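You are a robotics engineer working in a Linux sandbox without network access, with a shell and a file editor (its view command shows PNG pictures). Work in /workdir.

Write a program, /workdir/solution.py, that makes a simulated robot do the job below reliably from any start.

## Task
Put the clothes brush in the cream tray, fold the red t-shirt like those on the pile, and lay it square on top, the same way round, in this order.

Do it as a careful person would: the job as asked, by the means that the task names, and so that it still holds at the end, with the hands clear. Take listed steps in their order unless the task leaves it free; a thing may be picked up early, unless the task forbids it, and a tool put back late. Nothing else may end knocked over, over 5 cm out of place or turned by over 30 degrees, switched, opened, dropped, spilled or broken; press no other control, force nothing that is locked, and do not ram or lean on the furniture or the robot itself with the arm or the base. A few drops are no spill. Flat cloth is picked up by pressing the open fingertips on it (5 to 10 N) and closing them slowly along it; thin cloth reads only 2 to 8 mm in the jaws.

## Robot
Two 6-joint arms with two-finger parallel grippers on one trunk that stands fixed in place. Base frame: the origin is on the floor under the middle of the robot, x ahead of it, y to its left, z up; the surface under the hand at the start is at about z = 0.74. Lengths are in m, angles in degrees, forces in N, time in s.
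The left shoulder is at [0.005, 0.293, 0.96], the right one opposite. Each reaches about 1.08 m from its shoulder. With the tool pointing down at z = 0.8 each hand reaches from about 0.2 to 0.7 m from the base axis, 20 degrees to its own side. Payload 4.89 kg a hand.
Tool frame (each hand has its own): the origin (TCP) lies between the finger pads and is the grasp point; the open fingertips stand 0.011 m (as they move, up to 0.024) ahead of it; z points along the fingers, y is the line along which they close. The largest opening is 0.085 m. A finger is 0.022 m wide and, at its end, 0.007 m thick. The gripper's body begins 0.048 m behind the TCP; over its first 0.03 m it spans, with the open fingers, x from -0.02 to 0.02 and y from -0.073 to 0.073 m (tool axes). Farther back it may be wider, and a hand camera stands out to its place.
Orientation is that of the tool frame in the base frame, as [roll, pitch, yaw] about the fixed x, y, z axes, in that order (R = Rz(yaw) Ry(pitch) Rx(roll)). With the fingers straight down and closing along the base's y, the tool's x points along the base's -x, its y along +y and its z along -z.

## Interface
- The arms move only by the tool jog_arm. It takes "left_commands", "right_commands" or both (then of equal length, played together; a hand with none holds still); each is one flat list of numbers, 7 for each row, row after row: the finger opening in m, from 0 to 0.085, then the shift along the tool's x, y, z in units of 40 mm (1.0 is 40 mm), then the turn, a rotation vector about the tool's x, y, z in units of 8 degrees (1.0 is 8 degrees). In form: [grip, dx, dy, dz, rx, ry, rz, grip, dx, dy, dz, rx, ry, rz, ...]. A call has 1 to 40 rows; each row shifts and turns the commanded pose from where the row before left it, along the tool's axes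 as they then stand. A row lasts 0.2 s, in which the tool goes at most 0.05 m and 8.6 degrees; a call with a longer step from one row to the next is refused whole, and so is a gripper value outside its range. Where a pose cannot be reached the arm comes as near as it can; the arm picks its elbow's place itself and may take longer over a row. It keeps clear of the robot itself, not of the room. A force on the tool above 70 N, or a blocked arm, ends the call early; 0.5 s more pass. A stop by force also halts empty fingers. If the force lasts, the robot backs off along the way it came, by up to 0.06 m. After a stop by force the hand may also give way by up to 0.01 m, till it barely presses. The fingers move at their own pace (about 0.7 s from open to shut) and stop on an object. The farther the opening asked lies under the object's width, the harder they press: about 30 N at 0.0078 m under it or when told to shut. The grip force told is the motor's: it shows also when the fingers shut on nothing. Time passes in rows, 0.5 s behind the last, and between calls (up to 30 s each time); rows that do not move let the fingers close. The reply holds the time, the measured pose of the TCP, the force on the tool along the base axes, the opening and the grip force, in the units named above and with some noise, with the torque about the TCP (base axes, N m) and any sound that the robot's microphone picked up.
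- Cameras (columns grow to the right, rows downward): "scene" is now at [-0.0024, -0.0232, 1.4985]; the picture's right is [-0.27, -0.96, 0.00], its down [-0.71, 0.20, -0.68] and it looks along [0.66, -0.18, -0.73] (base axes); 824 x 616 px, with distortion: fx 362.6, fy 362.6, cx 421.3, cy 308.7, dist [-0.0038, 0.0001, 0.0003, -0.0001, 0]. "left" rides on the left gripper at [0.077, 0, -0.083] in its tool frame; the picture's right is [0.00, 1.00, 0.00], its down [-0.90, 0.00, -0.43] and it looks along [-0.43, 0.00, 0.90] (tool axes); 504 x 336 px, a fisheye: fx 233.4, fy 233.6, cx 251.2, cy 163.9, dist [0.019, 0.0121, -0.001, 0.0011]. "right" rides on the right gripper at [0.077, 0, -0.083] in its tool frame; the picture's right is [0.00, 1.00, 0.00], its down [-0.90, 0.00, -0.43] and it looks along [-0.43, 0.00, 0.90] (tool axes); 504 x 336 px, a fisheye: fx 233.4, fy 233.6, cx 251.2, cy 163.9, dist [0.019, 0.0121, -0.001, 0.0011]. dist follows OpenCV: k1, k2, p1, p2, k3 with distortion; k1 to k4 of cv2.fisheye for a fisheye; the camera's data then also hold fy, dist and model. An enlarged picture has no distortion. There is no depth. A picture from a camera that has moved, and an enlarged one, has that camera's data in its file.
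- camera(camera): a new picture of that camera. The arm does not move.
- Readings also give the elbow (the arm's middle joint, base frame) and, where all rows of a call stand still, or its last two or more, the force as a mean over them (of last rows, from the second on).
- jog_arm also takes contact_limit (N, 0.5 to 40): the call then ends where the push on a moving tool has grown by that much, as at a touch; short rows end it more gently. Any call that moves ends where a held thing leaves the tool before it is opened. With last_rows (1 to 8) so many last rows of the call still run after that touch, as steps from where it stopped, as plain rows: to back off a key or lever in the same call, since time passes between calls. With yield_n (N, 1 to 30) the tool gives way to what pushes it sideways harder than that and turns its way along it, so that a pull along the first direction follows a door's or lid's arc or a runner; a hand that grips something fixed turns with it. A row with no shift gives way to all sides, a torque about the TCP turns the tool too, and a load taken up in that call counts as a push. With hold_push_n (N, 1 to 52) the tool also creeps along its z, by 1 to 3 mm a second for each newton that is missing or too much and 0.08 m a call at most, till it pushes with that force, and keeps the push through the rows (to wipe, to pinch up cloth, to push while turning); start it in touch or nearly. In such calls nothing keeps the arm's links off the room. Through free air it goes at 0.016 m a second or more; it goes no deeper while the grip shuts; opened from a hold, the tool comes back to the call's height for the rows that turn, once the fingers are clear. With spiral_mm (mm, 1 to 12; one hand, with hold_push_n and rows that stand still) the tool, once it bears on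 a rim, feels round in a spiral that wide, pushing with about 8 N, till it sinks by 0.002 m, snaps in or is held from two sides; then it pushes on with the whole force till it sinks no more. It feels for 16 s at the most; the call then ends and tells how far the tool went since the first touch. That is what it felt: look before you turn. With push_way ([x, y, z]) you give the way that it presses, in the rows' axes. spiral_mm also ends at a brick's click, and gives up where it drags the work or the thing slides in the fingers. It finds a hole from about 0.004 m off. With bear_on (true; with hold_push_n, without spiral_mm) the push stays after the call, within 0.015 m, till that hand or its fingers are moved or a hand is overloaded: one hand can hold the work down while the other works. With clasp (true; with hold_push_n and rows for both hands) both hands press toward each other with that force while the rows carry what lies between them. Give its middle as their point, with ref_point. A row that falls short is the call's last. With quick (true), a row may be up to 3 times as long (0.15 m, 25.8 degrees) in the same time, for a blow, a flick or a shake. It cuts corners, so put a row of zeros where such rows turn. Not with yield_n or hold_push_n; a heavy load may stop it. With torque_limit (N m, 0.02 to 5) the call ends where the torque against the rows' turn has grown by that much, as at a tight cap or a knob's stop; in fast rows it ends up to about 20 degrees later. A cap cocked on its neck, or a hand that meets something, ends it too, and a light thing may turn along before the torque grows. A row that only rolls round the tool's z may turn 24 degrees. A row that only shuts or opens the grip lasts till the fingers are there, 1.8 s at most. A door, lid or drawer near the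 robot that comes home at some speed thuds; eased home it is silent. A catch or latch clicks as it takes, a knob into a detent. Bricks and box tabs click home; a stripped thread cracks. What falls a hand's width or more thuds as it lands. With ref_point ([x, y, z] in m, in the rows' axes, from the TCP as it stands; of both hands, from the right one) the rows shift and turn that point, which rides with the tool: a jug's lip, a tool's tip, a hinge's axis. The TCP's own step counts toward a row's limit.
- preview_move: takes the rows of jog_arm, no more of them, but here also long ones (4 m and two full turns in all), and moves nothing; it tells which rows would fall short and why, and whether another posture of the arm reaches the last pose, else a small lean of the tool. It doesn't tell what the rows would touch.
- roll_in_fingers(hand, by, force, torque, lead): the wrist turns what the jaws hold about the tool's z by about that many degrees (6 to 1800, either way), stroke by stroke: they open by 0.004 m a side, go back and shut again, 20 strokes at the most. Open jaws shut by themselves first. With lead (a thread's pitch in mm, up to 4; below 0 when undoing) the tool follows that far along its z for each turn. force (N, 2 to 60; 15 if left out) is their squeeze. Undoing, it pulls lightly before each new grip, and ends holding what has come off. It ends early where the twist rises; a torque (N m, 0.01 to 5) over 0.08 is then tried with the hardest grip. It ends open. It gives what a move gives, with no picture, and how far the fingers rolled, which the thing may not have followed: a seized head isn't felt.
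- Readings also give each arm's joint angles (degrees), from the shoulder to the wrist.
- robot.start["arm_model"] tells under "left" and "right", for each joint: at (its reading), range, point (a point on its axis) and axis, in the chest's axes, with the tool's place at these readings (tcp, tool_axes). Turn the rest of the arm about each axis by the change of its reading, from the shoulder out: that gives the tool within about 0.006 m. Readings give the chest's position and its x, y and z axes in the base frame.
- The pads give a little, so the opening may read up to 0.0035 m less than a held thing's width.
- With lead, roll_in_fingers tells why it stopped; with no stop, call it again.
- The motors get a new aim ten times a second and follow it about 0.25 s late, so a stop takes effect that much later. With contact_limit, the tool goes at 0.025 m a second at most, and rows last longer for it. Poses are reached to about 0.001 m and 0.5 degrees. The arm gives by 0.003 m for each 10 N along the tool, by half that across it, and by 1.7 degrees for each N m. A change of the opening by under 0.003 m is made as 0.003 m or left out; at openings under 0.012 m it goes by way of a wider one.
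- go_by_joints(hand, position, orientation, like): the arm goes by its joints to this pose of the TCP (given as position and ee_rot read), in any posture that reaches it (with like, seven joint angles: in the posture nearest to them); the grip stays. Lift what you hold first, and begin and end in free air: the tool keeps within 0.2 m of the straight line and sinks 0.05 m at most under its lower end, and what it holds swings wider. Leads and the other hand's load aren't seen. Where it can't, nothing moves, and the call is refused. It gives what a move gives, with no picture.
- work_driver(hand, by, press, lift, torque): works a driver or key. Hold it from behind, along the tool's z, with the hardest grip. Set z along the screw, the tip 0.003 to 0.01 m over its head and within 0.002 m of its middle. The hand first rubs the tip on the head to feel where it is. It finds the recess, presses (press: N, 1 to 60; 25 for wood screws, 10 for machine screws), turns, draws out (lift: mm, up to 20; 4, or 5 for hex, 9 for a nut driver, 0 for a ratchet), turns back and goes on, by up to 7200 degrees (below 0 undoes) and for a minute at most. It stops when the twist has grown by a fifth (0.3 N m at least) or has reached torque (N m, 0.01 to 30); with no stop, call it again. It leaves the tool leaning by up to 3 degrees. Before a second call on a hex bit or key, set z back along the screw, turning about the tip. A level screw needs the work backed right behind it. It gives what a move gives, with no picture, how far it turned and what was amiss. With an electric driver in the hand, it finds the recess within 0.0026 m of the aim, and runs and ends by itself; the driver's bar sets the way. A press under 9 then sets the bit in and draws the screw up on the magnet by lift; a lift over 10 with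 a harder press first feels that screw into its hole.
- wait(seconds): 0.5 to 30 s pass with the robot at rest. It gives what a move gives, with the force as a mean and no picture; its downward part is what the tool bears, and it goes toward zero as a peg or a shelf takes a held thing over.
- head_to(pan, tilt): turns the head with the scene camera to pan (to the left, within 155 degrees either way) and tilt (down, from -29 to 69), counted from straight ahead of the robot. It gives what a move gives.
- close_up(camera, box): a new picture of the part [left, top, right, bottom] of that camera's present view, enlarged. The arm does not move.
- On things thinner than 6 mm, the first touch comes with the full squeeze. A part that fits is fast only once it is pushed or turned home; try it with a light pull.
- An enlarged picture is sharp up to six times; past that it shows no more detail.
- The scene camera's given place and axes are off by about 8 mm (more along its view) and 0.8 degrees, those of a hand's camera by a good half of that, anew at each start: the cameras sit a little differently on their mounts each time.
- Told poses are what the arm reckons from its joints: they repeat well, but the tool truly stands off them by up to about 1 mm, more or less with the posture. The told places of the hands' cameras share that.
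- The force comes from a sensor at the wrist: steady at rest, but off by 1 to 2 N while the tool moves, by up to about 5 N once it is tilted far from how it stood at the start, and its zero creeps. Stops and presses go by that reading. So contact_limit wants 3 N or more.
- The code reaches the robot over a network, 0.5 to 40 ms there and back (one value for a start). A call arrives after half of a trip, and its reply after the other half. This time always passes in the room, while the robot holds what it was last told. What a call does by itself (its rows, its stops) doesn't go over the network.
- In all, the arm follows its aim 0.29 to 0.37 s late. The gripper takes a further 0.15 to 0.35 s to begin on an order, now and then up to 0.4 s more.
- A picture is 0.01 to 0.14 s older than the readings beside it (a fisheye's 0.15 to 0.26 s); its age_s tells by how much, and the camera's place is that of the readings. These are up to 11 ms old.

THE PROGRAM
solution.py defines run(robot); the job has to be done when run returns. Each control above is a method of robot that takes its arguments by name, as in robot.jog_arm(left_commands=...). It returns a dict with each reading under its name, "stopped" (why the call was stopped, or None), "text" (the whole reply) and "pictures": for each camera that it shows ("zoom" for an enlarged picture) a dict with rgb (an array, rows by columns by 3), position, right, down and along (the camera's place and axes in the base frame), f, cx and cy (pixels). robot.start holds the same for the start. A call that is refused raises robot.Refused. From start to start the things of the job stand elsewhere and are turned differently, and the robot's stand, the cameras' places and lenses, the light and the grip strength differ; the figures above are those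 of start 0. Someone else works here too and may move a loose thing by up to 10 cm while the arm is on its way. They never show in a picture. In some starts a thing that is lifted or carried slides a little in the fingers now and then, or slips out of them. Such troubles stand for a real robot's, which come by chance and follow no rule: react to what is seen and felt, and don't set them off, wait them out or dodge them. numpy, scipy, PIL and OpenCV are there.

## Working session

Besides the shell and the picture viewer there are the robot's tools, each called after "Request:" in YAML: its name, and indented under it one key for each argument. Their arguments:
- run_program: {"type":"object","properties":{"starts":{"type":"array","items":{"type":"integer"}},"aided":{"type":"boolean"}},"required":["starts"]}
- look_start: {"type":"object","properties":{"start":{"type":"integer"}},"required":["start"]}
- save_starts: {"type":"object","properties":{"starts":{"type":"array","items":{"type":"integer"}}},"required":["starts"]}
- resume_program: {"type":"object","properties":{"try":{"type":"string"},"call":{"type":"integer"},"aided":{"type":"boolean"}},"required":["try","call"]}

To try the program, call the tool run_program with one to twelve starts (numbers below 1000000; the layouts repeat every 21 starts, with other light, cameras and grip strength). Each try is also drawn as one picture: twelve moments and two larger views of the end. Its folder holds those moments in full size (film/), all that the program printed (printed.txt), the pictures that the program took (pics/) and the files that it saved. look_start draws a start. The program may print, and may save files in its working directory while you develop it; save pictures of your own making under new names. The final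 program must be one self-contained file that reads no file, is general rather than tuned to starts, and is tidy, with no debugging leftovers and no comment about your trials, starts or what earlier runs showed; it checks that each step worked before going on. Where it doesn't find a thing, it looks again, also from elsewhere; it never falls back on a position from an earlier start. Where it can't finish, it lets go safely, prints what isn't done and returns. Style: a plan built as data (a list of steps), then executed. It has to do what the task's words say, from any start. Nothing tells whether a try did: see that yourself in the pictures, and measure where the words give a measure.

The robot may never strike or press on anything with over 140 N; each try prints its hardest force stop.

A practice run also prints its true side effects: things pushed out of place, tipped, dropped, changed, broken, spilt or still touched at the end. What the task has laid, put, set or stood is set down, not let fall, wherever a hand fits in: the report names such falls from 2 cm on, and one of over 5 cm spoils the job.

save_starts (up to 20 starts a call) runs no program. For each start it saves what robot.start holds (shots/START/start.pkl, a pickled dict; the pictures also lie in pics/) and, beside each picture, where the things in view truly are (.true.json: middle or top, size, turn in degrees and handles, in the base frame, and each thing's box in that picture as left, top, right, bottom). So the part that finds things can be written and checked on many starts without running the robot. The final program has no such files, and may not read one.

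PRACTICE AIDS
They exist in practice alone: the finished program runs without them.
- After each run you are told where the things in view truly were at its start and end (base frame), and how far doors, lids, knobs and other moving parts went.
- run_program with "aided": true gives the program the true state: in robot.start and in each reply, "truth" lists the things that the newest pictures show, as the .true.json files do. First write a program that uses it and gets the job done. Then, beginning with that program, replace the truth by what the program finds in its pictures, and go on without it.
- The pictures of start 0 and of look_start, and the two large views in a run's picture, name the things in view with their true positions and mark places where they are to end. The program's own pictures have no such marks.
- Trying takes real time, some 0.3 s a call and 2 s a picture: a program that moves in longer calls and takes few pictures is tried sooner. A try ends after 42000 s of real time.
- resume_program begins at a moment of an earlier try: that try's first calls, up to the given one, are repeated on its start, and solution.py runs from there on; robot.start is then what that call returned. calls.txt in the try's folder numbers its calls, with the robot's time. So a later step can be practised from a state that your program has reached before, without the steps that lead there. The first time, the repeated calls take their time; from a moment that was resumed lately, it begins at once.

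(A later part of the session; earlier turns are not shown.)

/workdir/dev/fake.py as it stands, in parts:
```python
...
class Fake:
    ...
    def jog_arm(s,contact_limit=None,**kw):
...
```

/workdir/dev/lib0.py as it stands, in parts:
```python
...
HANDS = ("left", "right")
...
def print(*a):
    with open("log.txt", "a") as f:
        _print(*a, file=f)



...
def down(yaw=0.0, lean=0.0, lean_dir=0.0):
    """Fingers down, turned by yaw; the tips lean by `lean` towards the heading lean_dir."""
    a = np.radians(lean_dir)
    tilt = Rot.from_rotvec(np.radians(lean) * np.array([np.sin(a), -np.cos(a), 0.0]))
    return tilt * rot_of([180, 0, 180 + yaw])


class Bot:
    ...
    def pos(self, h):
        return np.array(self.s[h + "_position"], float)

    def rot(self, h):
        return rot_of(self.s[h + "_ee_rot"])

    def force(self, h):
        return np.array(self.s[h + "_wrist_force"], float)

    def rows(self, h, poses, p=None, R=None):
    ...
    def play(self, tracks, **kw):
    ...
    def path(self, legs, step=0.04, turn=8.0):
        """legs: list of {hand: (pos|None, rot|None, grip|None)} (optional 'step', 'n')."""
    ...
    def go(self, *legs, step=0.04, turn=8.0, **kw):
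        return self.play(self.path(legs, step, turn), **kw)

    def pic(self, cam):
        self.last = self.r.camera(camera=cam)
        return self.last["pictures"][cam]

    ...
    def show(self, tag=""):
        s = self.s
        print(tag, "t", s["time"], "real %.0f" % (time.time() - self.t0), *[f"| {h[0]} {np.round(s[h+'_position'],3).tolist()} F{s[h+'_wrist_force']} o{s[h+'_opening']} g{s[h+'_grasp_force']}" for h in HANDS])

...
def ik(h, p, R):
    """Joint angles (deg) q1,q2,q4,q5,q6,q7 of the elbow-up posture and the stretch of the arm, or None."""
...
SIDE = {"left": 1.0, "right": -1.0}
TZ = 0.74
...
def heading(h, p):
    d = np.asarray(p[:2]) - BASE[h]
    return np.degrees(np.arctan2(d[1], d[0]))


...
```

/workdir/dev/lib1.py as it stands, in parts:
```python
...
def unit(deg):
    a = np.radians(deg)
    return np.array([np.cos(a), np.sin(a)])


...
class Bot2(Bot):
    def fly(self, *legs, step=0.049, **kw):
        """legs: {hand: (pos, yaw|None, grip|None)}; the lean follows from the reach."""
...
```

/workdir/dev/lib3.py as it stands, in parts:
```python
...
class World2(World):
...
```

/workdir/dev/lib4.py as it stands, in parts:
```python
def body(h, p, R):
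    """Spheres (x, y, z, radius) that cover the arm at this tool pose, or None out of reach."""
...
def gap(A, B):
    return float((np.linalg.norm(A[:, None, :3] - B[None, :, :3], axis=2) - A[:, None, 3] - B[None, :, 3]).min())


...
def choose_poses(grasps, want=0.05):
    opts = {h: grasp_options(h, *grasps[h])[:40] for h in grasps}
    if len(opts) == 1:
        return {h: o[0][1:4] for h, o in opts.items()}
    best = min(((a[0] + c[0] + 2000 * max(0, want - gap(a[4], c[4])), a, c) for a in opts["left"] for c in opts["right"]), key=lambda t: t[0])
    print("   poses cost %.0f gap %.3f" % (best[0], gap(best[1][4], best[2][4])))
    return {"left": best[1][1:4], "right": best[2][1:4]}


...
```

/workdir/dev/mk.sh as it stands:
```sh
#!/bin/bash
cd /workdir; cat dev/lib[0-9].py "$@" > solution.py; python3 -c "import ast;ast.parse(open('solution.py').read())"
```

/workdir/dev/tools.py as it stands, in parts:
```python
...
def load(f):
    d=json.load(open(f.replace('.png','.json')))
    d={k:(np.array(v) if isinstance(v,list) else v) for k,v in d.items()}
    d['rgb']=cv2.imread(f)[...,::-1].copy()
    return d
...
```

View /tmp/m.png

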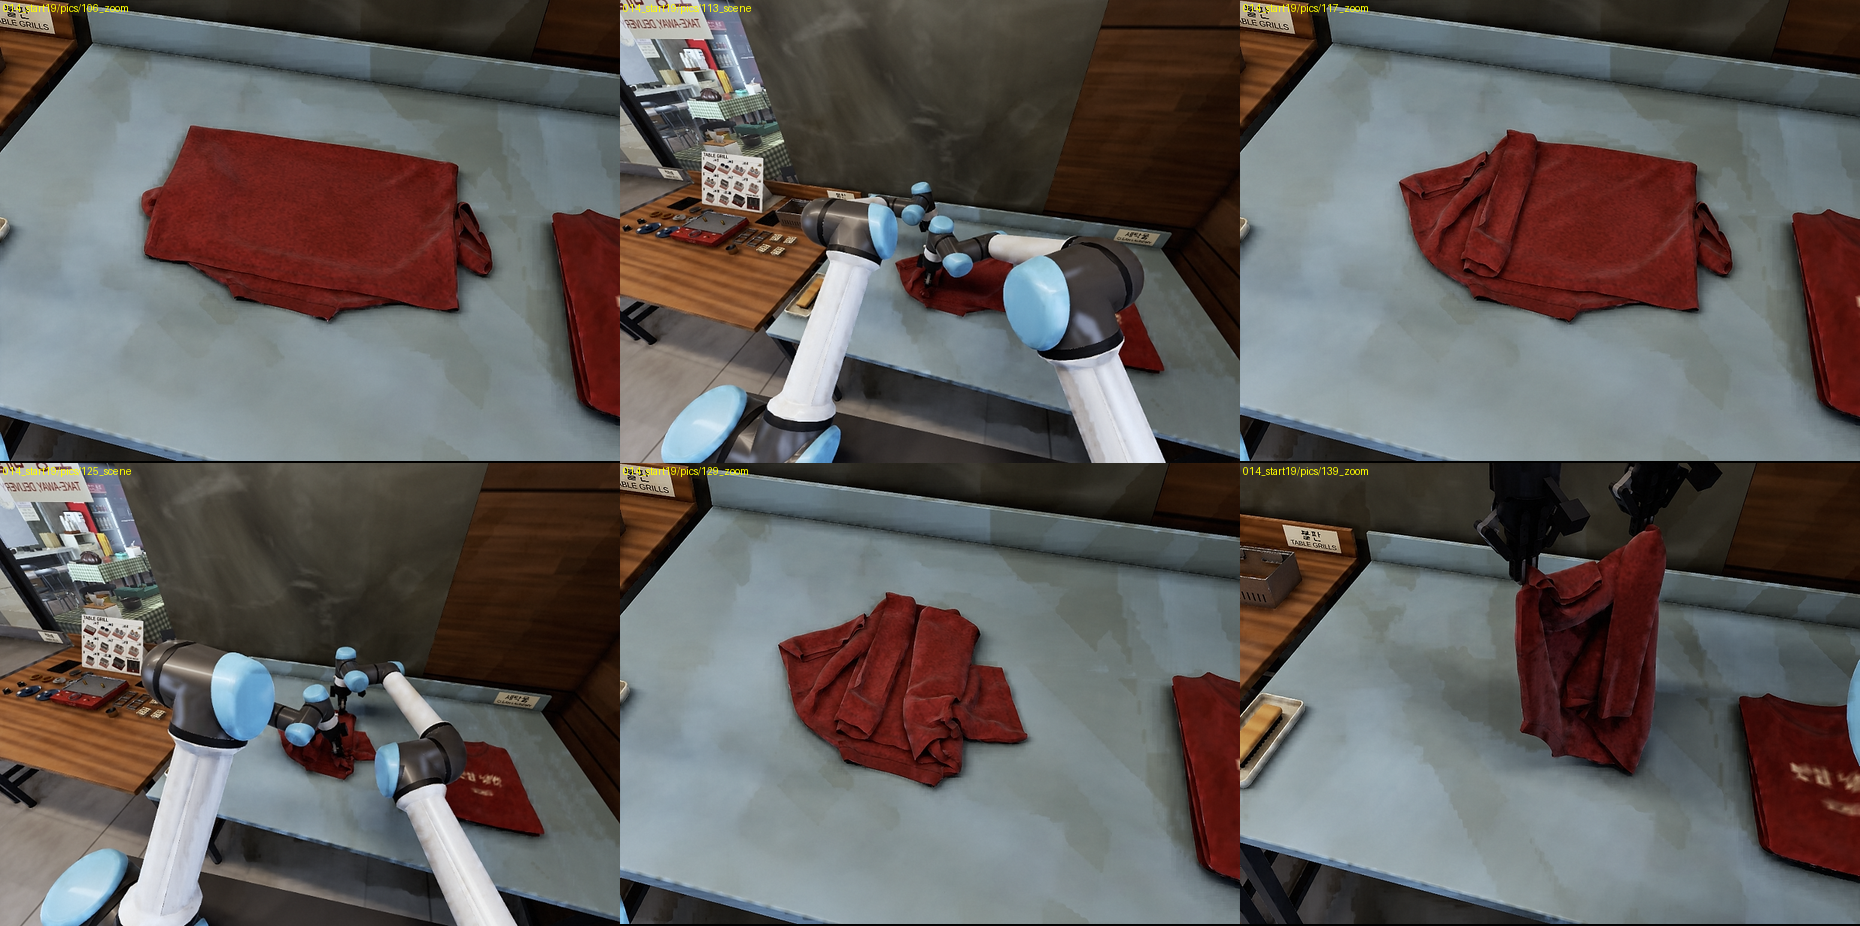

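```bash
cd /workdir
cat > dev/e12.py <<'E'


def run(robot):
    b = Bot2(robot)
    W = World2(b)
    n, l = unit(W.pile_yaw), unit(W.pile_yaw + 90)
    print([(t["name"], t.get("centre"), t.get("size"), t.get("yaw")) for t in b.last["truth"]])
    p = np.array([*(W.pile - 0.215 * n), TZ + 0.029])
    b.fly({"right": (p + [0, 0, 0.12], W.pile_yaw, 0.0)}, {"right": (p,)})
    b.show("beside")
    for k in range(2):
        b.go({"right": (b.cmd["right"][0] + [*(0.035 * n), 0],)}, step=0.005, contact_limit=10)
        b.show("pushed")
        print(b.s["stopped"])
        if b.s["stopped"]:
            break
    b.go({"right": (p,)}, {"right": (p + [0, 0, 0.3],)})
    b.pic("scene")
    print([(t["name"], t.get("centre"), t.get("size"), t.get("yaw")) for t in b.last["truth"]])
E
dev/mk.sh dev/e12.py
```

```text
(no output)
```

Request:
run_program:
  starts: [0]
  aided: true

```text
start 0: the program ran to its end; ended at 10 s after 6 calls; force stops 0; side effects: none; picture: runs/015_start0/film.png
truly, at the start (base frame, m): clothes brush middle [0.693, -0.649, 0.794], turned -73.0 degrees; staff tray top [0.581, 0.167, 0.744], turned -88.0 degrees; red t-shirt middle [0.716, -0.3, 0.781], its own corners (two of the hem, then the upper outer ends) [[0.573, -0.295, 0.742], [0.711, -0.282, 0.741], [0.653, -0.398, 0.743], [0.628, -0.243, 0.741]], the middle of its top edge [0.853, -0.272, 0.749], 13% lying open; cream tray middle [0.581, 0.167, 0.751], turned -88.0 degrees; folded red t-shirt middle [0.741, -0.711, 0.769], turned -83.0 degrees
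truly, at the end (base frame, m): clothes brush middle [0.744, -0.641, 0.794], turned -72.0 degrees; staff tray top [0.581, 0.167, 0.744], turned -88.0 degrees; red t-shirt middle [0.716, -0.3, 0.781], its own corners (two of the hem, then the upper outer ends) [[0.573, -0.295, 0.742], [0.711, -0.282, 0.741], [0.653, -0.398, 0.743], [0.628, -0.243, 0.741]], the middle of its top edge [0.853, -0.272, 0.749], 13% lying open; cream tray middle [0.581, 0.167, 0.751], turned -88.0 degrees; folded red t-shirt middle [0.793, -0.702, 0.769], turned -83.0 degrees; folded red t-shirt middle [0.804, -0.705, 0.749], turned -85.0 degrees
```

```bash
cd /workdir && cat runs/015_start0/log.txt; cat runs/015_start0/printed.txt | tail; cat shots/0/pics/000_scene.true.json
```

```text
layout 0
[('clothes brush', [0.693, -0.649, 0.794], [0.042, 0.13, 0.03], -73.0), ('staff tray', None, [0.094, 0.184], -88.0), ('red t-shirt', [0.716, -0.3, 0.781], None, None), ('cream tray', [0.581, 0.167, 0.751], [0.1, 0.19, 0.022], -88.0), ('folded red t-shirt', [0.741, -0.711, 0.769], [0.286, 0.372, 0.02], -83.0)]
beside t 2.7 real 3 | l [0.557, 0.058, 1.074] F[0.0, 0.1, -0.4] o0.0853 g0.1 | r [0.529, -0.736, 0.769] F[-0.7, 0.4, 0.8] o0.0 g23.4
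pushed t 4.8 real 6 | l [0.557, 0.058, 1.074] F[-0.2, -0.2, 0.0] o0.0853 g0.1 | r [0.564, -0.732, 0.769] F[-2.6, -1.1, 0.0] o0.0 g24.1
None
pushed t 6.8 real 10 | l [0.557, 0.058, 1.074] F[0.1, -0.1, -0.1] o0.0853 g0.2 | r [0.598, -0.728, 0.768] F[-2.3, -0.1, 0.2] o0.0 g23.4
None
[('clothes brush', [0.744, -0.641, 0.794], [0.042, 0.13, 0.03], -72.0), ('staff tray', None, [0.094, 0.184], -88.0), ('red t-shirt', [0.716, -0.3, 0.781], None, None), ('cream tray', [0.581, 0.167, 0.751], [0.1, 0.19, 0.022], -88.0), ('folded red t-shirt', [0.793, -0.702, 0.769], [0.286, 0.372, 0.02], -83.0), ('folded red t-shirt', [0.804, -0.705, 0.749], [0.286, 0.372, 0.02], -85.0)]
{"time_s": 0.0, "things": [{"name": "clothes brush", "centre": [0.693, -0.649, 0.794], "size": [0.042, 0.13, 0.03], "yaw": -73.0, "tilt": 0, "foot_top_z": [0.779, 0.809], "box": [543, 253, 586, 286]}, {"name": "staff tray", "top": [0.581, 0.167, 0.744], "size": [0.094, 0.184], "yaw": -88.0}, {"name": "red t-shirt", "centre": [0.716, -0.3, 0.781], "corners": [[0.689, -0.184, 0.747], [0.57, -0.297, 0.753], [0.732, -0.413, 0.769], [0.853, -0.265, 0.742]], "top_z": 0.881, "own_corners": [[0.573, -0.295, 0.742], [0.711, -0.282, 0.741], [0.653, -0.398, 0.743], [0.628, -0.243, 0.741]], "lies_open": 0.13, "neck": [0.853, -0.272, 0.749], "box": [409, 257, 489, 337]}, {"name": "cream tray", "centre": [0.581, 0.167, 0.751], "size": [0.1, 0.19, 0.022], "yaw": -88.0, "tilt": 0, "foot_top_z": [0.74, 0.762], "box": [262, 336, 310, 411]}, {"name": "folded red t-shirt", "centre": [0.741, -0.711, 0.769], "size": [0.286, 0.372, 0.02], "yaw": -83.0, "tilt": 0, "foot_top_z": [0.76, 0.779], "box": [509, 229, 647, 311]}]}
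```

```bash
cd /workdir
python3 -c "
import pickle,numpy as np
s=pickle.load(open('shots/0/start.pkl','rb'))
print(s.keys())
for h in ('left','right'):
    m=s['arm_model'][h]
    print({k:v for k,v in m.items()})
for i in range(20):
    s=pickle.load(open(f'shots/{i}/start.pkl','rb'))
    print(i,s['chest position'],s['left_position'],s['right_position'],s['head pan, tilt'],np.round(s['pictures']['scene']['position'],3), round(s['pictures']['scene']['f']))
"
cat > dev/e13.py <<'E'


def run(robot):
    b = Bot2(robot)
    rng = np.random.default_rng(0)
    b.fly({"left": ([0.55, 0.4, 1.1], 0), "right": ([0.55, -0.5, 1.1], 0)})
    out = []
    for k in range(40):
        c = np.array([rng.uniform(0.55, 0.8), rng.uniform(-0.35, 0.1), rng.uniform(0.85, 1.25)])
        a = rng.uniform(0, 90)
        d = np.array([*unit(a + 90), 0]) * 0.03
        goal = {}
        for h in HANDS:
            p = c + SIDE[h] * d
            for _ in range(200):
                R = down(rng.uniform(-100, 100), rng.uniform(0, 70), heading(h, p) + rng.uniform(-50, 50))
                q = ik(h, p, R)
                if q and q[1] < 0.78:
                    break
            goal[h] = (p, R)
        mid = {h: (b.cmd[h][0] + 0.65 * (goal[h][0] - b.cmd[h][0]), goal[h][1], 0.0) for h in HANDS}
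        tr = b.path([dict(mid, n=14), dict(goal, n=26)], step=0.2, turn=30)
        r = robot.preview_move(**{h + "_commands": b.rows(h, t) for h, t in tr.items()})
        gs = []
        for i in range(40):
            B = [body(h, *tr[h][i][:2]) for h in HANDS]
            gs.append(None if B[0] is None or B[1] is None else round(gap(*B), 3))
        if k == 0:
            print({a: v for a, v in r.items() if a != "pictures"})
        out.append((tr, r["text"], gs))
    import pickle
    pickle.dump(out, open("prev.pkl", "wb"))
E
dev/mk.sh dev/e13.py
```

```text
dict_keys(['stopped', 'text', 'time', 'left_position', 'left_ee_rot', 'left_wrist_force', 'left_moment', 'left_opening', 'left_grasp_force', 'left_joint angles', 'left_elbow', 'right_position', 'right_ee_rot', 'right_wrist_force', 'right_moment', 'right_opening', 'right_grasp_force', 'right_joint angles', 'right_elbow', 'chest position', 'chest axes', 'head pan, tilt', 'pictures', 'arm_model'])
{'at': [23.46, 15.29, 0.0, 82.65, 97.91, 89.96, 23.4], 'range': [[-170.0, 170.0], [-95.0, 112.0], [0.0, 0.0], [2.0, 164.0], [-66.0, 273.0], [-170.0, 170.0], [-175.0, 175.0]], 'point': [[0.06, 0.42, 0.0], [0.0051, 0.2934, 0.0], [0.0051, 0.2934, 0.0], [0.16, 0.369, 0.41], [0.5162, 0.2144, 0.3559], [0.4656, 0.0979, 0.3559], [0.5573, 0.0581, 0.2558]], 'axis': [[0.0, 0.0, -1.0], [0.3981, 0.9174, 0.0], [0.0, 0.0, 0.0], [0.3981, 0.9174, 0.0], [-0.3981, -0.9174, 0.0], [0.9174, -0.3981, -0.0004], [0.0007, 0.0005, 1.0]], 'slides': [False, False, False, False, False, False, False], 'tcp': [0.5572, 0.058, 0.1138], 'tool_axes': [[-1.0, 0.001, 0.0007], [0.001, 1.0, -0.0005], [-0.0007, -0.0005, -1.0]]}
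{'at': [-23.89, -7.04, 0.0, 110.6, 103.56, 89.99, -23.91], 'range': [[-170.0, 170.0], [-95.0, 112.0], [0.0, 0.0], [2.0, 164.0], [-66.0, 273.0], [-170.0, 170.0], [-175.0, 175.0]], 'point': [[0.06, -0.42, 0.0], [0.1159, -0.2938, 0.0], [0.1159, -0.2938, 0.0], [0.0152, -0.3925, 0.4218], [0.3637, -0.5468, 0.3299], [0.4151, -0.4307, 0.3299], [0.5065, -0.4712, 0.2299]], 'axis': [[0.0, 0.0, 1.0], [0.405, 0.9143, 0.0], [0.0, 0.0, 0.0], [0.405, 0.9143, 0.0], [-0.405, -0.9143, 0.0], [-0.9143, 0.405, 0.0001], [0.0, 0.0002, -1.0]], 'slides': [False, False, False, False, False, False, False], 'tcp': [0.5065, -0.4712, 0.0878], 'tool_axes': [[-1.0, -0.0004, 0.0], [-0.0004, 1.0, 0.0002], [0.0, 0.0002, -1.0]]}
0 [-0.0, -0.0001, 0.9601] [0.5572, 0.058, 1.0737] [0.5065, -0.4712, 1.0479] [-15.6, 47.1] [-0.002 -0.023  1.498] 363
1 [0.0003, 0.0001, 0.96] [0.5785, 0.3801, 1.0599] [0.5274, -0.1896, 1.0888] [-1.2, 44.9] [ 0.003 -0.002  1.502] 418
2 [0.0, 0.0, 0.96] [0.5118, 0.3491, 1.0973] [0.5787, -0.1462, 1.0121] [9.7, 45.8] [1.0e-03 1.5e-02 1.5e+00] 399
3 [-0.0001, 0.0001, 0.9599] [0.5335, 0.1718, 1.0674] [0.5294, -0.4255, 1.077] [-9.8, 48.6] [-0.002 -0.014  1.496] 343
4 [0.0001, -0.0001, 0.96] [0.5441, 0.1363, 1.0886] [0.5401, -0.329, 1.0548] [-3.3, 41.0] [ 0.006 -0.005  1.508] 438
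5 [0.0, -0.0, 0.9601] [0.6584, 0.4443, 1.0882] [0.5545, -0.0813, 1.099] [13.9, 47.0] [-0.002  0.021  1.499] 362
6 [-0.0002, -0.0001, 0.9599] [0.5965, 0.251, 1.0276] [0.5536, -0.2161, 1.0313] [-1.2, 42.3] [ 0.005 -0.002  1.506] 407
7 [0.0001, 0.0001, 0.9599] [0.56, -0.0227, 1.0628] [0.2074, -0.9219, 1.047] [-32.0, 38.1] [-0.006 -0.05   1.513] 432
8 [0.0002, -0.0, 0.9599] [0.6699, 0.324, 1.0362] [0.6979, -0.2974, 1.0188] [1.7, 47.2] [1.000e-03 2.000e-03 1.498e+00] 398
9 [-0.0, -0.0, 0.96] [0.6214, 0.2028, 1.1067] [0.5277, -0.1892, 1.1162] [-0.3, 47.0] [ 1.000e-03 -0.000e+00  1.498e+00] 351
10 [0.0001, -0.0, 0.9599] [0.6848, 0.3607, 1.0363] [0.6656, -0.3444, 1.0172] [4.4, 44.1] [0.003 0.007 1.503] 399
11 [0.0001, 0.0, 0.9601] [0.6675, 0.3553, 1.0176] [0.612, -0.2074, 1.0299] [3.9, 43.5] [0.004 0.006 1.504] 323
12 [-0.0001, -0.0, 0.96] [0.4077, 0.4794, 1.1118] [0.5598, 0.0135, 1.0307] [26.2, 48.8] [-0.01   0.038  1.496] 370
13 [-0.0, 0.0001, 0.9599] [0.5845, 0.1625, 1.0342] [0.5176, -0.2147, 1.1107] [0.3, 37.8] [0.009 0.    1.513] 416
14 [-0.0002, 0.0, 0.9601] [0.5408, 0.1476, 1.0246] [0.6815, -0.3163, 1.0384] [6.1, 50.4] [-0.003  0.009  1.493] 407
15 [0.0001, 0.0002, 0.96] [0.6186, 0.3653, 1.0468] [0.6379, -0.3068, 1.0601] [2.8, 49.6] [-0.002  0.004  1.495] 387
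16 [0.0, -0.0, 0.9601] [0.5395, 0.1505, 1.1154] [0.6307, -0.365, 1.0756] [0.2, 45.6] [0.002 0.    1.501] 321
17 [0.0001, 0.0, 0.96] [0.4524, 0.4121, 1.1136] [0.5578, -0.0563, 1.0877] [17.2, 45.7] [-0.002  0.026  1.501] 323
18 [-0.0001, 0.0, 0.96] [0.6653, 0.3784, 1.0829] [0.5102, -0.2322, 1.103] [-2.9, 40.6] [ 0.006 -0.005  1.509] 422
19 [-0.0, -0.0001, 0.96] [0.5649, 0.1972, 1.0683] [0.57, -0.2101, 1.0701] [1.7, 51.1] [-1.00e-03  2.00e-03  1.49e+00] 334
```

Request:
run_program:
  starts: [0]
  aided: true

```text
start 0: the program ran to its end; ended at 3 s after 41 calls; force stops 0; side effects: none; picture: runs/016_start0/film.png
truly, at the start (base frame, m): clothes brush middle [0.693, -0.649, 0.794], turned -73.0 degrees; staff tray top [0.581, 0.167, 0.744], turned -88.0 degrees; red t-shirt middle [0.716, -0.3, 0.781], its own corners (two of the hem, then the upper outer ends) [[0.573, -0.295, 0.742], [0.711, -0.282, 0.741], [0.653, -0.398, 0.743], [0.628, -0.243, 0.741]], the middle of its top edge [0.853, -0.272, 0.749], 13% lying open; cream tray middle [0.581, 0.167, 0.751], turned -88.0 degrees; folded red t-shirt middle [0.741, -0.711, 0.769], turned -83.0 degrees
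truly, at the end (base frame, m): clothes brush middle [0.693, -0.649, 0.794], turned -73.0 degrees; staff tray top [0.581, 0.167, 0.744], turned -88.0 degrees; red t-shirt middle [0.716, -0.3, 0.781], its own corners (two of the hem, then the upper outer ends) [[0.573, -0.295, 0.742], [0.711, -0.282, 0.741], [0.653, -0.398, 0.743], [0.628, -0.243, 0.741]], the middle of its top edge [0.853, -0.272, 0.749], 13% lying open; cream tray middle [0.581, 0.167, 0.751], turned -88.0 degrees; folded red t-shirt middle [0.741, -0.711, 0.769], turned -83.0 degrees
```

```bash
cd /workdir && head -c 1500 runs/016_start0/log.txt; python3 -c "
import pickle,re
o=pickle.load(open('runs/016_start0/prev.pkl','rb'))
for tr,t,gs in o[:14]:
    print(t[:330].replace('\n',' '))
    m=re.search(r'rows? (\d+)',t)
    if m:
        k=int(m.group(1)); print('    gap',gs[max(0,k-3):k+1])
"
```

```text
{'stopped': None, 'text': 'every row is in reach', 'every row is in reach': '', 'truth': [{'name': 'clothes brush', 'centre': [0.693, -0.649, 0.794], 'size': [0.042, 0.13, 0.03], 'yaw': -73.0, 'tilt': 0, 'foot_top_z': [0.779, 0.809]}, {'name': 'staff tray', 'top': [0.581, 0.167, 0.744], 'size': [0.094, 0.184], 'yaw': -88.0}, {'name': 'red t-shirt', 'centre': [0.716, -0.3, 0.781], 'corners': [[0.689, -0.184, 0.747], [0.57, -0.297, 0.753], [0.732, -0.413, 0.769], [0.853, -0.265, 0.742]], 'top_z': 0.881, 'own_corners': [[0.573, -0.295, 0.742], [0.711, -0.282, 0.741], [0.653, -0.398, 0.743], [0.628, -0.243, 0.741]], 'lies_open': 0.13, 'neck': [0.853, -0.272, 0.749]}, {'name': 'cream tray', 'centre': [0.581, 0.167, 0.751], 'size': [0.1, 0.19, 0.022], 'yaw': -88.0, 'tilt': 0, 'foot_top_z': [0.74, 0.762]}, {'name': 'folded red t-shirt', 'centre': [0.741, -0.711, 0.769], 'size': [0.286, 0.372, 0.02], 'yaw':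 -83.0, 'tilt': 0, 'foot_top_z': [0.76, 0.779]}]}
every row is in reach
every row is in reach
every row is in reach
every row is in reach
every row is in reach
every row is in reach
every row is in reach
every row is in reach
every row is in reach
every row is in reach
every row is in reach
every row is in reach
every row is in reach
every row is in reach
```

```bash
cd /workdir && python3 -c "
import pickle,re
o=pickle.load(open('runs/016_start0/prev.pkl','rb'))
for tr,t,gs in o:
    print(t[:130].replace('\n',' '), min([g for g in gs if g is not None]), None in gs)
" | sort | uniq | head -40
cat > dev/e13.py <<'E'


def run(robot):
    b = Bot2(robot)
    rng = np.random.default_rng(0)
    home = {"left": ([0.55, 0.4, 1.15], down(0), 0.0), "right": ([0.55, -0.5, 1.15], down(0), 0.0)}
    b.go(home)
    def rep(tag):
        B = [body(h, b.pos(h), b.rot(h)) for h in HANDS]
        if B[0] is None or B[1] is None:
            print(tag, "none"); return
        D = np.linalg.norm(B[0][:, None, :3] - B[1][None, :, :3], axis=2) - B[0][:, None, 3] - B[1][None, :, 3]
        print(tag, "gap %.3f" % D.min(), np.unravel_index(D.argmin(), D.shape), b.s["stopped"], b.s["text"].split("head pan")[-1][20:300].replace("\n", " "), b.force("left"))
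    b.fly({"left": ([0.526, 0.087, 1.18], 43), "right": ([0.664, -0.061, 1.18], 43)})
    rep("a")
    b.fly({"left": ([0.81, -0.43, 1.169], -2.5), "right": ([0.80, -0.68, 1.169], -2.5)})
    rep("b")
    print(b.s["text"])
    b.go(home)
    for k in range(24):
        c = np.array([rng.uniform(0.55, 0.8), rng.uniform(-0.3, 0.1), rng.uniform(1.0, 1.25)])
        a = rng.uniform(0, 90)
        d = np.array([*unit(a + 90), 0]) * 0.03
        goal = {}
        for h in HANDS:
            p = c + SIDE[h] * d
            for _ in range(200):
                R = down(rng.uniform(-100, 100), rng.uniform(0, 70), heading(h, p) + rng.uniform(-50, 50))
                q = ik(h, p, R)
                if q and q[1] < 0.78:
                    break
            goal[h] = (p, R)
        mid = {h: (b.cmd[h][0] + 0.5 * (goal[h][0] - b.cmd[h][0]), goal[h][1], 0.0) for h in HANDS}
        tr = b.path([mid, dict(goal, n=30)])
        n = 0
        for i in range(len(tr["left"])):
            B = [body(h, *tr[h][i][:2]) for h in HANDS]
            if B[0] is None or B[1] is None or gap(*B) < 0.0:
                break
            n = i + 1
        if n:
            b.play({h: t[:n] for h, t in tr.items()})
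            rep(k)
        b.go({h: (b.cmd[h][0] + 0.3 * (home[h][0] - b.cmd[h][0]),) for h in HANDS})
        b.go(home)
E
dev/mk.sh dev/e13.py
```

```text
every row is in reach -0.004 False
every row is in reach -0.009 False
every row is in reach -0.011 False
every row is in reach -0.013 False
every row is in reach -0.014 False
every row is in reach -0.015 False
every row is in reach -0.016 False
every row is in reach -0.018 False
every row is in reach -0.019 False
every row is in reach -0.02 False
every row is in reach -0.021 False
every row is in reach -0.024 False
every row is in reach -0.029 False
every row is in reach -0.034 False
every row is in reach -0.045 False
every row is in reach -0.048 False
every row is in reach -0.052 False
every row is in reach -0.056 False
every row is in reach -0.061 False
every row is in reach 0.002 False
every row is in reach 0.003 False
every row is in reach 0.009 False
every row is in reach 0.017 False
every row is in reach 0.018 False
every row is in reach 0.019 False
every row is in reach 0.02 False
every row is in reach 0.021 False
every row is in reach 0.023 False
```

Request:
run_program:
  starts: [0]
  aided: true

```text
start 0: the program ran to its end; ended at 329 s after 82 calls; force stops 0; side effects: none; picture: runs/017_start0/film.png
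truly, at the start (base frame, m): clothes brush middle [0.693, -0.649, 0.794], turned -73.0 degrees; staff tray top [0.581, 0.167, 0.744], turned -88.0 degrees; red t-shirt middle [0.716, -0.3, 0.781], its own corners (two of the hem, then the upper outer ends) [[0.573, -0.295, 0.742], [0.711, -0.282, 0.741], [0.653, -0.398, 0.743], [0.628, -0.243, 0.741]], the middle of its top edge [0.853, -0.272, 0.749], 13% lying open; cream tray middle [0.581, 0.167, 0.751], turned -88.0 degrees; folded red t-shirt middle [0.741, -0.711, 0.769], turned -83.0 degrees
truly, at the end (base frame, m): clothes brush middle [0.693, -0.649, 0.794], turned -73.0 degrees; staff tray top [0.581, 0.167, 0.744], turned -88.0 degrees; red t-shirt middle [0.716, -0.3, 0.781], its own corners (two of the hem, then the upper outer ends) [[0.573, -0.295, 0.742], [0.711, -0.282, 0.741], [0.653, -0.398, 0.743], [0.628, -0.243, 0.741]], the middle of its top edge [0.853, -0.272, 0.749], 13% lying open
```

```bash
cd /workdir && cut -c1-330 runs/017_start0/log.txt
```

```text
a gap 0.073 (36, 39) None ] [ 0.5 -0.2  0. ]
STOPPED None 
b gap 0.186 (42, 39) None ] [-3.3 -0.5  0.6]
time: 11.6
left_position: [0.7751, -0.3662, 1.171]
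left_ee_rot: [-117.2, 43.1, -149.9]
left_wrist_force: [-3.3, -0.5, 0.6]
left_moment: [0.04, -0.06, 0.29]
left_opening: 0.0
left_grasp_force: 24.4
left_joint angles: [40.4, 75.3, 0.0, 1.4, 147.2, 90.0, 43.5]
left_elbow: [0.368, 0.1481, 1.068]
left hand out of reach, approached as far as the arm can: row 19 (row 19: joint 3 at its end (1 is at the shoulder); short by 0.027 m and 2.0 degrees)
right_position: [0.7893, -0.632, 1.1701]
right_ee_rot: [-177.7, 4.3, -178.8]
right_wrist_force: [-0.5, -0.4, -0.3]
right_moment: [0.05, -0.07, 0.0]
right_opening: 0.0
right_grasp_force: 24.3
right_joint angles: [-26.3, 35.7, 0.0, 39.8, 80.4, 90.1, -27.5]
right_elbow: [0.285, -0.5237, 1.305]
left joints allow a turn about the tool's z of: [210.0, -130.0]
right joints allow a turn about the tool's z of: [200.0, -140.0]
chest position: [-0.0, -0.0001, 0.9601]
chest axes: [[1.0, 0.0, 0.0], [0.0, 1.0, 0.0], [0.0, 0.0, 1.0]]
head pan, tilt: [-15.6, 47.1]
0 gap 0.020 (42, 42) None ] [-2.8 -0.1  0.8]
1 gap 0.013 (44, 34) None ] [-3.  -0.2  1. ]
2 gap 0.006 (36, 44) None ] [-2.8  0.   1.4]
3 gap 0.004 (42, 39) None ] [-1.4  0.1 -0.7]
4 gap 0.005 (36, 44) None ] [-2.2  0.1  0. ]
5 gap 0.025 (42, 42) None ] [-2.2 -1.   0.7]
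6 gap 0.003 (36, 39) None ] [-2.2  0.   2.1]
7 gap 0.028 (42, 42) None ] [-2.3 -0.4  0.5]
8 gap 0.006 (41, 39) None ] [-2.6 -0.3  1.1]
9 gap 0.008 (42, 39) None ] [-2.2 -0.7  0. ]
10 gap 0.000 (35, 44) None ] [-2.4 -0.6  0.2]
11 gap 0.009 (36, 39) None ] [-2.8 -0.4  0.1]
12 gap 0.001 (44, 35) None ] [-0.4 -0.1 -0.1]
13 gap 0.026 (42, 42) None ] [-1.3 -0.6  0.1]
14 gap 0.012 (35, 34) None ] [-1.1  2.3  0.3]
15 gap 0.014 (36, 35) None ] [-1.9  0.1  0.5]
16 gap 0.010 (29, 30) None ] [-1.5  0.   0.1]
17 gap 0.010 (36, 35) None ] [ 0.3 -0.2 -0.2]
18 gap 0.009 (42, 39) None ] [-2.2 -0.7  0.1]
19 gap 0.019 (42, 42) None ] [-2.8 -0.5  0.4]
20 gap 0.006 (36, 39) None ] [-0.9 -0.3 -0.4]
21 gap 0.008 (44, 34) None ] [-0.7 -0.2  0.2]
22 gap 0.008 (36, 44) None ] [-1.5 -0.2  1. ]
23 gap 0.024 (42, 42) None ] [-2.6 -0.2  0.4]
```

```bash
mkdir -p /workdir/src && cd /workdir && cat > src/s0_base.py <<'E'
"""Put the clothes brush in the tray, fold the red t-shirt and lay it square on the pile.

Lengths are in metres and angles in degrees; places are in the robot's base frame.
"""
from typing import NamedTuple

import cv2
import numpy as np
from scipy import ndimage
from scipy.optimize import least_squares
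from scipy.spatial.transform import Rotation

HANDS = ("left", "right")
OTHER = {"left": "right", "right": "left"}
SIDE = {"left": 1.0, "right": -1.0}
ARM_BASE = {h: np.array([0.06, 0.42 * SIDE[h], 0.96]) for h in HANDS}
TABLE_Z = 0.74
UP = np.array([0.0, 0.0, 1.0])


class Setback(Exception):
    """A step did not work out; the message says what was seen or felt."""


# ---------------------------------------------------------------- plane geometry

def unit(angle):
    a = np.radians(angle)
    return np.stack([np.cos(a), np.sin(a)], -1)


def angle_of(v):
    v = np.asarray(v)
    return np.degrees(np.arctan2(v[..., 1], v[..., 0]))


def wrap(angle, period=360.0):
    return (angle + period / 2) % period - period / 2


def norm(v):
    return np.linalg.norm(v, axis=-1)


def above(xy, height):
    """The points at this height over the table."""
    xy = np.asarray(xy, float)[..., :2]
    return np.concatenate([xy, (TABLE_Z + height + 0 * xy[..., 0])[..., None]], -1)


class Frame(NamedTuple):
    """A place and a heading on the table; its own coordinates are (ahead, left)."""
    origin: np.ndarray
    yaw: float

    @property
    def ahead(self):
        return unit(self.yaw)

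    @property
    def left(self):
        return unit(self.yaw + 90)

    def world(self, local):
        return self.origin + np.asarray(local, float) @ np.stack([self.ahead, self.left])

    def local(self, points):
        return (np.asarray(points, float)[..., :2] - self.origin) @ np.stack([self.ahead, self.left], 1)

    def at(self, ahead, left, height=0.0):
        return above(self.world([ahead, left]), height)

    def moved(self, ahead, left, turn=0.0):
        return Frame(self.world([ahead, left]), self.yaw + turn)

    def box(self, size, margin=0.0):
        return self.world((np.asarray(size[:2]) / 2 + margin) * [[1, 1], [1, -1], [-1, -1], [-1, 1]])


# ---------------------------------------------------------------- the arms

class Pose(NamedTuple):
    """A hand's aim. What is None stays as it is.

    yaw is the heading of the slit between the fingers, tilt the level vector
    (in degrees) by which the fingertips lean out of the vertical.
    """
    pos: np.ndarray = None
    yaw: float = None
    tilt: np.ndarray = None
    grip: float = None

    def after(self, before):
        return Pose(*(b if a is None else np.asarray(a, float) for a, b in zip(self, before)))

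    def towards(self, goal, share):
        return Pose(*(a + share * (b - a) for a, b in zip(self[:3], goal[:3])), goal.grip)

    def shifted(self, by):
        return self._replace(pos=self.pos + by)

    @property
    def rotation(self):
        return tool_rotation(self.yaw, self.tilt)

    @property
    def along(self):
        return self.rotation.apply(UP)


UPRIGHT = np.zeros(2)
LINKS = [(0.062, 7), (0.066, 3), (0.048, 9), (0.048, 4), (0.048, 3), (0.045, 5), (0.027, 4), (0.018, 3), (0.022, 2)]
BALL_RADII = np.concatenate([np.full(count, radius) for radius, count in LINKS])
FINGER_BALLS = slice(-9, -2)
TILTS = np.array([(a, b) for a in range(-80, 81, 8) for b in range(-80, 81, 8) if np.hypot(a, b) <= 80], float)


def tool_rotation(yaw, tilt):
    tilt = np.radians(tilt)
    lean = np.stack([tilt[..., 1], -tilt[..., 0], 0 * tilt[..., 0]], -1)
    turn = np.radians(yaw)[..., None] * UP
    return Rotation.from_rotvec(lean) * Rotation.from_rotvec(turn) * Rotation.from_rotvec([0, np.pi, 0])


def finger_reach(opening):
    """How far the fingertips stand ahead of the TCP."""
    return float(np.interp(opening, [0, 0.015, 0.03, 0.045, 0.06, 0.085], [0.0236, 0.0239, 0.0234, 0.0213, 0.0185, 0.0106]))


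def bearing(hand, point):
    return angle_of(np.asarray(point)[..., :2] - ARM_BASE[hand][:2])


def arm_posture(hand, pos, yaw, tilt):
    """For each yaw and tilt: a cost of the strain on the joints, and the middles of balls that cover the arm."""
    x, y, z = np.moveaxis(tool_rotation(yaw, tilt).as_matrix(), 2, 0)
    base = ARM_BASE[hand] + 0 * z
    wrist3 = pos - 0.242 * z
    radius = np.maximum(norm((wrist3 - base)[:, :2]), 0.14)
    heading = bearing(hand, wrist3) + SIDE[hand] * np.degrees(np.arcsin(0.134 / radius))
    out = np.pad(unit(heading), ((0, 0), (0, 1)))
    aside = SIDE[hand] * np.cross(UP, out)
    link = SIDE[hand] * np.cross(z, aside)
    bend = norm(link)
    link /= np.maximum(bend, 1e-6)[:, None]
    wrist2 = wrist3 - 0.1 * link
    wrist1 = wrist2 + 0.134 * aside
    span = norm(wrist1 - base)
    lift = np.arctan2((wrist1 - base)[:, 2], ((wrist1 - base) * out).sum(1))
    lift += np.arccos(np.clip((span ** 2 + 0.425 ** 2 - 0.392 ** 2) / (2 * 0.425 * span), -1, 1))
    elbow = base + 0.425 * (np.cos(lift)[:, None] * out + np.sin(lift)[:, None] * UP)
    roll = np.degrees(np.arccos(np.clip(-(x * link).sum(1), -1, 1)))
    excess = [(span - 0.76, 600), (span - 0.805, 5e4), (0.33 - span, 600), (0.22 - span, 5e4), (0.25 - radius, 5e3),
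              (0.5 - bend, 2e3), (roll - 160, 50), (abs(yaw - heading) - 160, 50)]
    strain = sum(weight * np.maximum(e, 0) for e, weight in excess)
    ends = [(base - 0.138 * aside, elbow - 0.138 * aside), (elbow - 0.15 * aside, elbow + 0.01 * aside), (elbow, wrist1),
            (wrist1 + 0.01 * aside, wrist2), (wrist2 - 0.025 * link, wrist3), (wrist3 - 0.025 * z, pos - 0.09 * z),
            (pos - 0.06 * z - 0.04 * y, pos - 0.06 * z + 0.04 * y), (pos - 0.03 * z, pos + 0.008 * z),
            (pos - 0.095 * z + 0.04 * x, pos - 0.092 * z + 0.082 * x)]
    balls = np.concatenate([np.linspace(a, b, count, axis=1) for (a, b), (_, count) in zip(ends, LINKS)], 1)
    return strain, balls


def balls_at(hand, pose):
    return arm_posture(hand, pose.pos, np.array([pose.yaw]), np.array([pose.tilt]))[1][0]


def arm_gaps(postures, other):
    """The clearance between each of many postures of one arm and one posture of the other."""
    squared = (postures ** 2).sum(2)[..., None] + (other ** 2).sum(1) - 2 * postures @ other.T
    return (np.sqrt(np.maximum(squared, 0)) - BALL_RADII[:, None] - BALL_RADII).min((1, 2))


class Options(NamedTuple):
    """Poses that a hand could take, and what each of them costs."""
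    pos: np.ndarray
    yaw: np.ndarray
    tilt: np.ndarray
    cost: np.ndarray


def options_near(pose):
    turns = np.repeat([0.0, -15, 15, -35, 35, -60, 60], len(TILTS))
    leans = np.tile(TILTS, (7, 1))
    return Options(pose.pos + np.zeros((len(turns), 3)), pose.yaw + turns, pose.tilt + leans, abs(turns) + 0.7 * norm(leans))


class Arms:
    """Moves both hands along straight legs; the tools lean as far as reach and clearance ask."""

    def __init__(self, robot):
        self.robot = robot
        self.reply = robot.start
        self.walls = []
        self.aim = {}
        for hand in HANDS:
            shut = self.reply[hand + "_grasp_force"] > 5
            self.aim[hand] = self.measured(hand, 0.0 if shut else float(np.clip(self.opening(hand), 0, 0.085)))

    def opening(self, hand):
        return self.reply[hand + "_opening"]

    def force(self, hand):
        return np.array(self.reply[hand + "_wrist_force"], float)

    def measured(self, hand, grip=None):
        pos = np.array(self.reply[hand + "_position"], float)
        rotation = Rotation.from_euler("xyz", self.reply[hand + "_ee_rot"], degrees=True)
        z = rotation.apply(UP)
        tilt = np.degrees(np.arctan2(norm(z[:2]), -z[2])) * unit(angle_of(z))
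        twist = (tool_rotation(0.0, tilt).inv() * rotation).as_rotvec(degrees=True)[2]
        return Pose(pos, bearing(hand, pos) + wrap(-twist - bearing(hand, pos)), tilt, grip)

    def room_cost(self, balls):
        """Grows as an arm comes near the table top or a wall."""
        floor = balls[..., 2] - BALL_RADII - TABLE_Z
        floor[:, FINGER_BALLS] = 1.0
        cost = 4e3 * np.maximum(0.012 - floor.min(1), 0)
        for point, inward in self.walls:
            cost += 4e3 * np.maximum(0.03 - ((balls[..., :2] - point) @ inward - BALL_RADII).min(1), 0)
        return cost

    def choose(self, options, poses):
        """The cheapest of each hand's options; a hand without options stands at its pose."""
        balls = {h: balls_at(h, poses[h]) for h in HANDS if h not in options}
        short, best = {}, {}
        for hand, o in options.items():
            strain, postures = arm_posture(hand, o.pos, o.yaw, o.tilt)
            cost = o.cost + strain + self.room_cost(postures)
            order = np.argsort(cost)[:500]
            short[hand] = (order, cost[order], postures[order])
            best[hand], balls[hand] = order[0], postures[order[0]]
        if arm_gaps(balls["left"][None], balls["right"])[0] < 0.035:
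            for weight in (300, 1000, 5000):
                for hand, (order, cost, postures) in short.items():
                    k = np.argmin(cost + weight * np.maximum(0.035 - arm_gaps(postures, balls[OTHER[hand]]), 0))
                    best[hand], balls[hand] = order[k], postures[k]
        return {h: Pose(o.pos[best[h]], o.yaw[best[h]], o.tilt[best[h]], poses[h].grip) for h, o in options.items()}

    def is_easy(self, poses, hands, most):
        balls = {}
        for hand, pose in poses.items():
            strain, balls[hand] = arm_posture(hand, pose.pos, np.array([pose.yaw]), np.array([pose.tilt]))
            if hand in hands and (strain + self.room_cost(balls[hand]))[0] > most:
                return False
        return arm_gaps(balls["left"], balls["right"][0])[0] > 0.025

    def eased(self, poses, hands, most):
        if self.is_easy(poses, hands, most):
            return poses
        return {**poses, **self.choose({h: options_near(poses[h]) for h in hands}, poses)}

    def trace(self, legs, step):
        """The poses of both hands, row by row.

        A leg maps hands to poses. It may also give its own "step" (the way in
        one row), and "exact" if the tools are not to lean otherwise than told.
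        """
        now, rows = dict(self.aim), []
        for leg in legs:
            hands = [h for h in HANDS if h in leg]
            goal = {h: leg.get(h, Pose()).after(now[h]) for h in HANDS}
            stations = [goal]
            if not leg.get("exact"):
                goal = self.eased(goal, hands, 5)
                count = int(max(max(norm(goal[h].pos - now[h].pos) / 0.07, abs(goal[h].yaw - now[h].yaw) / 25) for h in hands)) + 1
                between = ({h: now[h].towards(goal[h], k / count) for h in HANDS} for k in range(1, count))
                between = [(poses, self.eased(poses, hands, 60)) for poses in between]
                stations = [eased for poses, eased in between if eased is not poses] + [goal]
            for station in stations:
                count = max(max(norm(station[h].pos - now[h].pos) / leg.get("step", step),
                                (abs(station[h].yaw - now[h].yaw) ** 1.5 + norm(station[h].tilt - now[h].tilt) ** 1.5) ** (2 / 3) / 8.2)
                            for h in hands)
                count = max(1, int(np.ceil(count - 1e-6)))
                rows += [{h: now[h].towards(station[h], k / count) for h in HANDS} for k in range(1, count + 1)]
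                now = station
        return rows

    def commands(self, rows):
        """The rows as steps of jog_arm; one that turns a tool too far is halved."""
        now, pending, steps = self.aim, list(rows), []
        while pending:
            row = pending[0]
            turns = {h: (now[h].rotation.inv() * row[h].rotation).as_rotvec(degrees=True) for h in HANDS}
            if max(norm(t) for t in turns.values()) > 8.5:
                pending.insert(0, {h: now[h].towards(row[h], 0.5) for h in HANDS})
                continue
            shifts = {h: now[h].rotation.inv().apply(row[h].pos - now[h].pos) for h in HANDS}
            steps.append((row, {h: [float(v) for v in (row[h].grip, *shifts[h] / 0.04, *turns[h] / 8)] for h in HANDS}))
            now = pending.pop(0)
        return steps

    def move(self, *legs, step=0.049, **limits):
        """Go along the legs. Tells whether the hands got there."""
        hands = [h for h in HANDS if any(h in leg for leg in legs)]
        steps = self.commands(self.trace(legs, step))
        for first in range(0, len(steps), 40):
            part = steps[first:first + 40]
            self.reply = self.robot.jog_arm(**{h + "_commands": [v for _, c in part for v in c[h]] for h in hands}, **limits)
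            self.aim = dict(part[-1][0])
            reached = {h: self.measured(h, self.aim[h].grip) for h in hands}
            astray = any(norm(p.pos - self.aim[h].pos) > 0.012 or (p.rotation.inv() * self.aim[h].rotation).magnitude() > 0.06
                         for h, p in reached.items())
            if self.reply["stopped"] or astray or "out of reach" in self.reply["text"]:
                self.aim.update(reached)
                return False
        return True
E
cat > dev/head.py <<'E'


import time as _time
_print = print
_T0 = _time.time()
np.set_printoptions(legacy="1.25", precision=3, suppress=True)


def print(*a):
    with open("log.txt", "a") as f:
        _print(*a, file=f)


def truth(s, name):
    for t in s.get("truth", []):
        if t["name"] == name:
            return t


def show(arms, tag=""):
    s = arms.reply
    print(tag, "t", s["time"], "real %.0f" % (_time.time() - _T0), *[f"| {h[0]} {np.round(s[h+'_position'],3).tolist()} y{arms.aim[h].yaw:.0f} t{np.round(arms.aim[h].tilt).tolist()} F{s[h+'_wrist_force']} o{s[h+'_opening']} g{s[h+'_grasp_force']}" for h in HANDS])


_move = Arms.move


def _logged(self, *legs, **kw):
    ok = _move(self, *legs, **kw)
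    if not ok and "contact_limit" not in kw:
        print("STOPPED", self.reply["time"], str(self.reply["stopped"])[:120], [l[:200] for l in self.reply["text"].split("\n") if "row" in l])
    return ok


Arms.move = _logged
E
python3 - <<'E'
import sys,time
sys.path.insert(0,'/workdir/dev')
G={}
exec(''.join(open('/workdir/dev/lib%d.py'%i).read() for i in range(5)),G)
exec(open('/workdir/src/s0_base.py').read())
rng=np.random.default_rng(1)
for h in HANDS:
  for k in range(2):
    p=np.array([.7,rng.uniform(-.2,.2),1.0]); y=rng.uniform(-60,60); l=30; d=rng.uniform(-90,90)
    R=G['down'](y,l,d); B=G['body'](h,p,R)
    P=Pose(p,y,l*unit(d),0)
    print((P.rotation.inv()*R).magnitude(), B[[7,21,25,29,44],:3].round(3).tolist(), '\n',balls_at(h,P)[[6,18,22,25,39]].round(3).tolist())
t=time.time(); o=options_near(P); s,b=arm_posture('left',o.pos,o.yaw,o.tilt); print(time.time()-t,len(s))
t=time.time(); arm_gaps(b[:500],b[0]); print(time.time()-t)
E
```

```text
2.4689509386098595e-16 [[0.213, 0.233, 1.336], [0.594, 0.268, 1.174], [0.557, 0.139, 1.174], [0.647, 0.114, 1.21], [0.629, -0.016, 1.099]] 
 [[0.213, 0.233, 1.336], [0.594, 0.268, 1.174], [0.557, 0.139, 1.174], [0.647, 0.114, 1.21], [0.629, -0.016, 1.099]]
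5.157419250259673e-16 [[0.166, 0.265, 1.366], [0.516, 0.353, 1.16], [0.497, 0.221, 1.16], [0.582, 0.208, 1.21], [0.59, 0.219, 1.039]] 
 [[0.166, 0.265, 1.366], [0.516, 0.353, 1.16], [0.497, 0.221, 1.16], [0.582, 0.208, 1.21], [0.59, 0.219, 1.039]]
2.4903404079524367e-16 [[0.202, -0.151, 1.287], [0.585, -0.048, 1.164], [0.508, 0.061, 1.164], [0.58, 0.112, 1.21], [0.584, 0.141, 1.041]] 
 [[0.202, -0.151, 1.287], [0.585, -0.048, 1.164], [0.508, 0.061, 1.164], [0.58, 0.112, 1.21], [0.584, 0.141, 1.041]]
3.562735190794725e-16 [[0.164, -0.264, 1.366], [0.515, -0.349, 1.16], [0.494, -0.217, 1.16], [0.58, -0.203, 1.21], [0.594, -0.235, 1.042]] 
 [[0.164, -0.264, 1.366], [0.515, -0.349, 1.16], [0.494, -0.217, 1.16], [0.58, -0.203, 1.21], [0.594, -0.235, 1.042]]
0.009609222412109375 2219
0.0189974308013916
```

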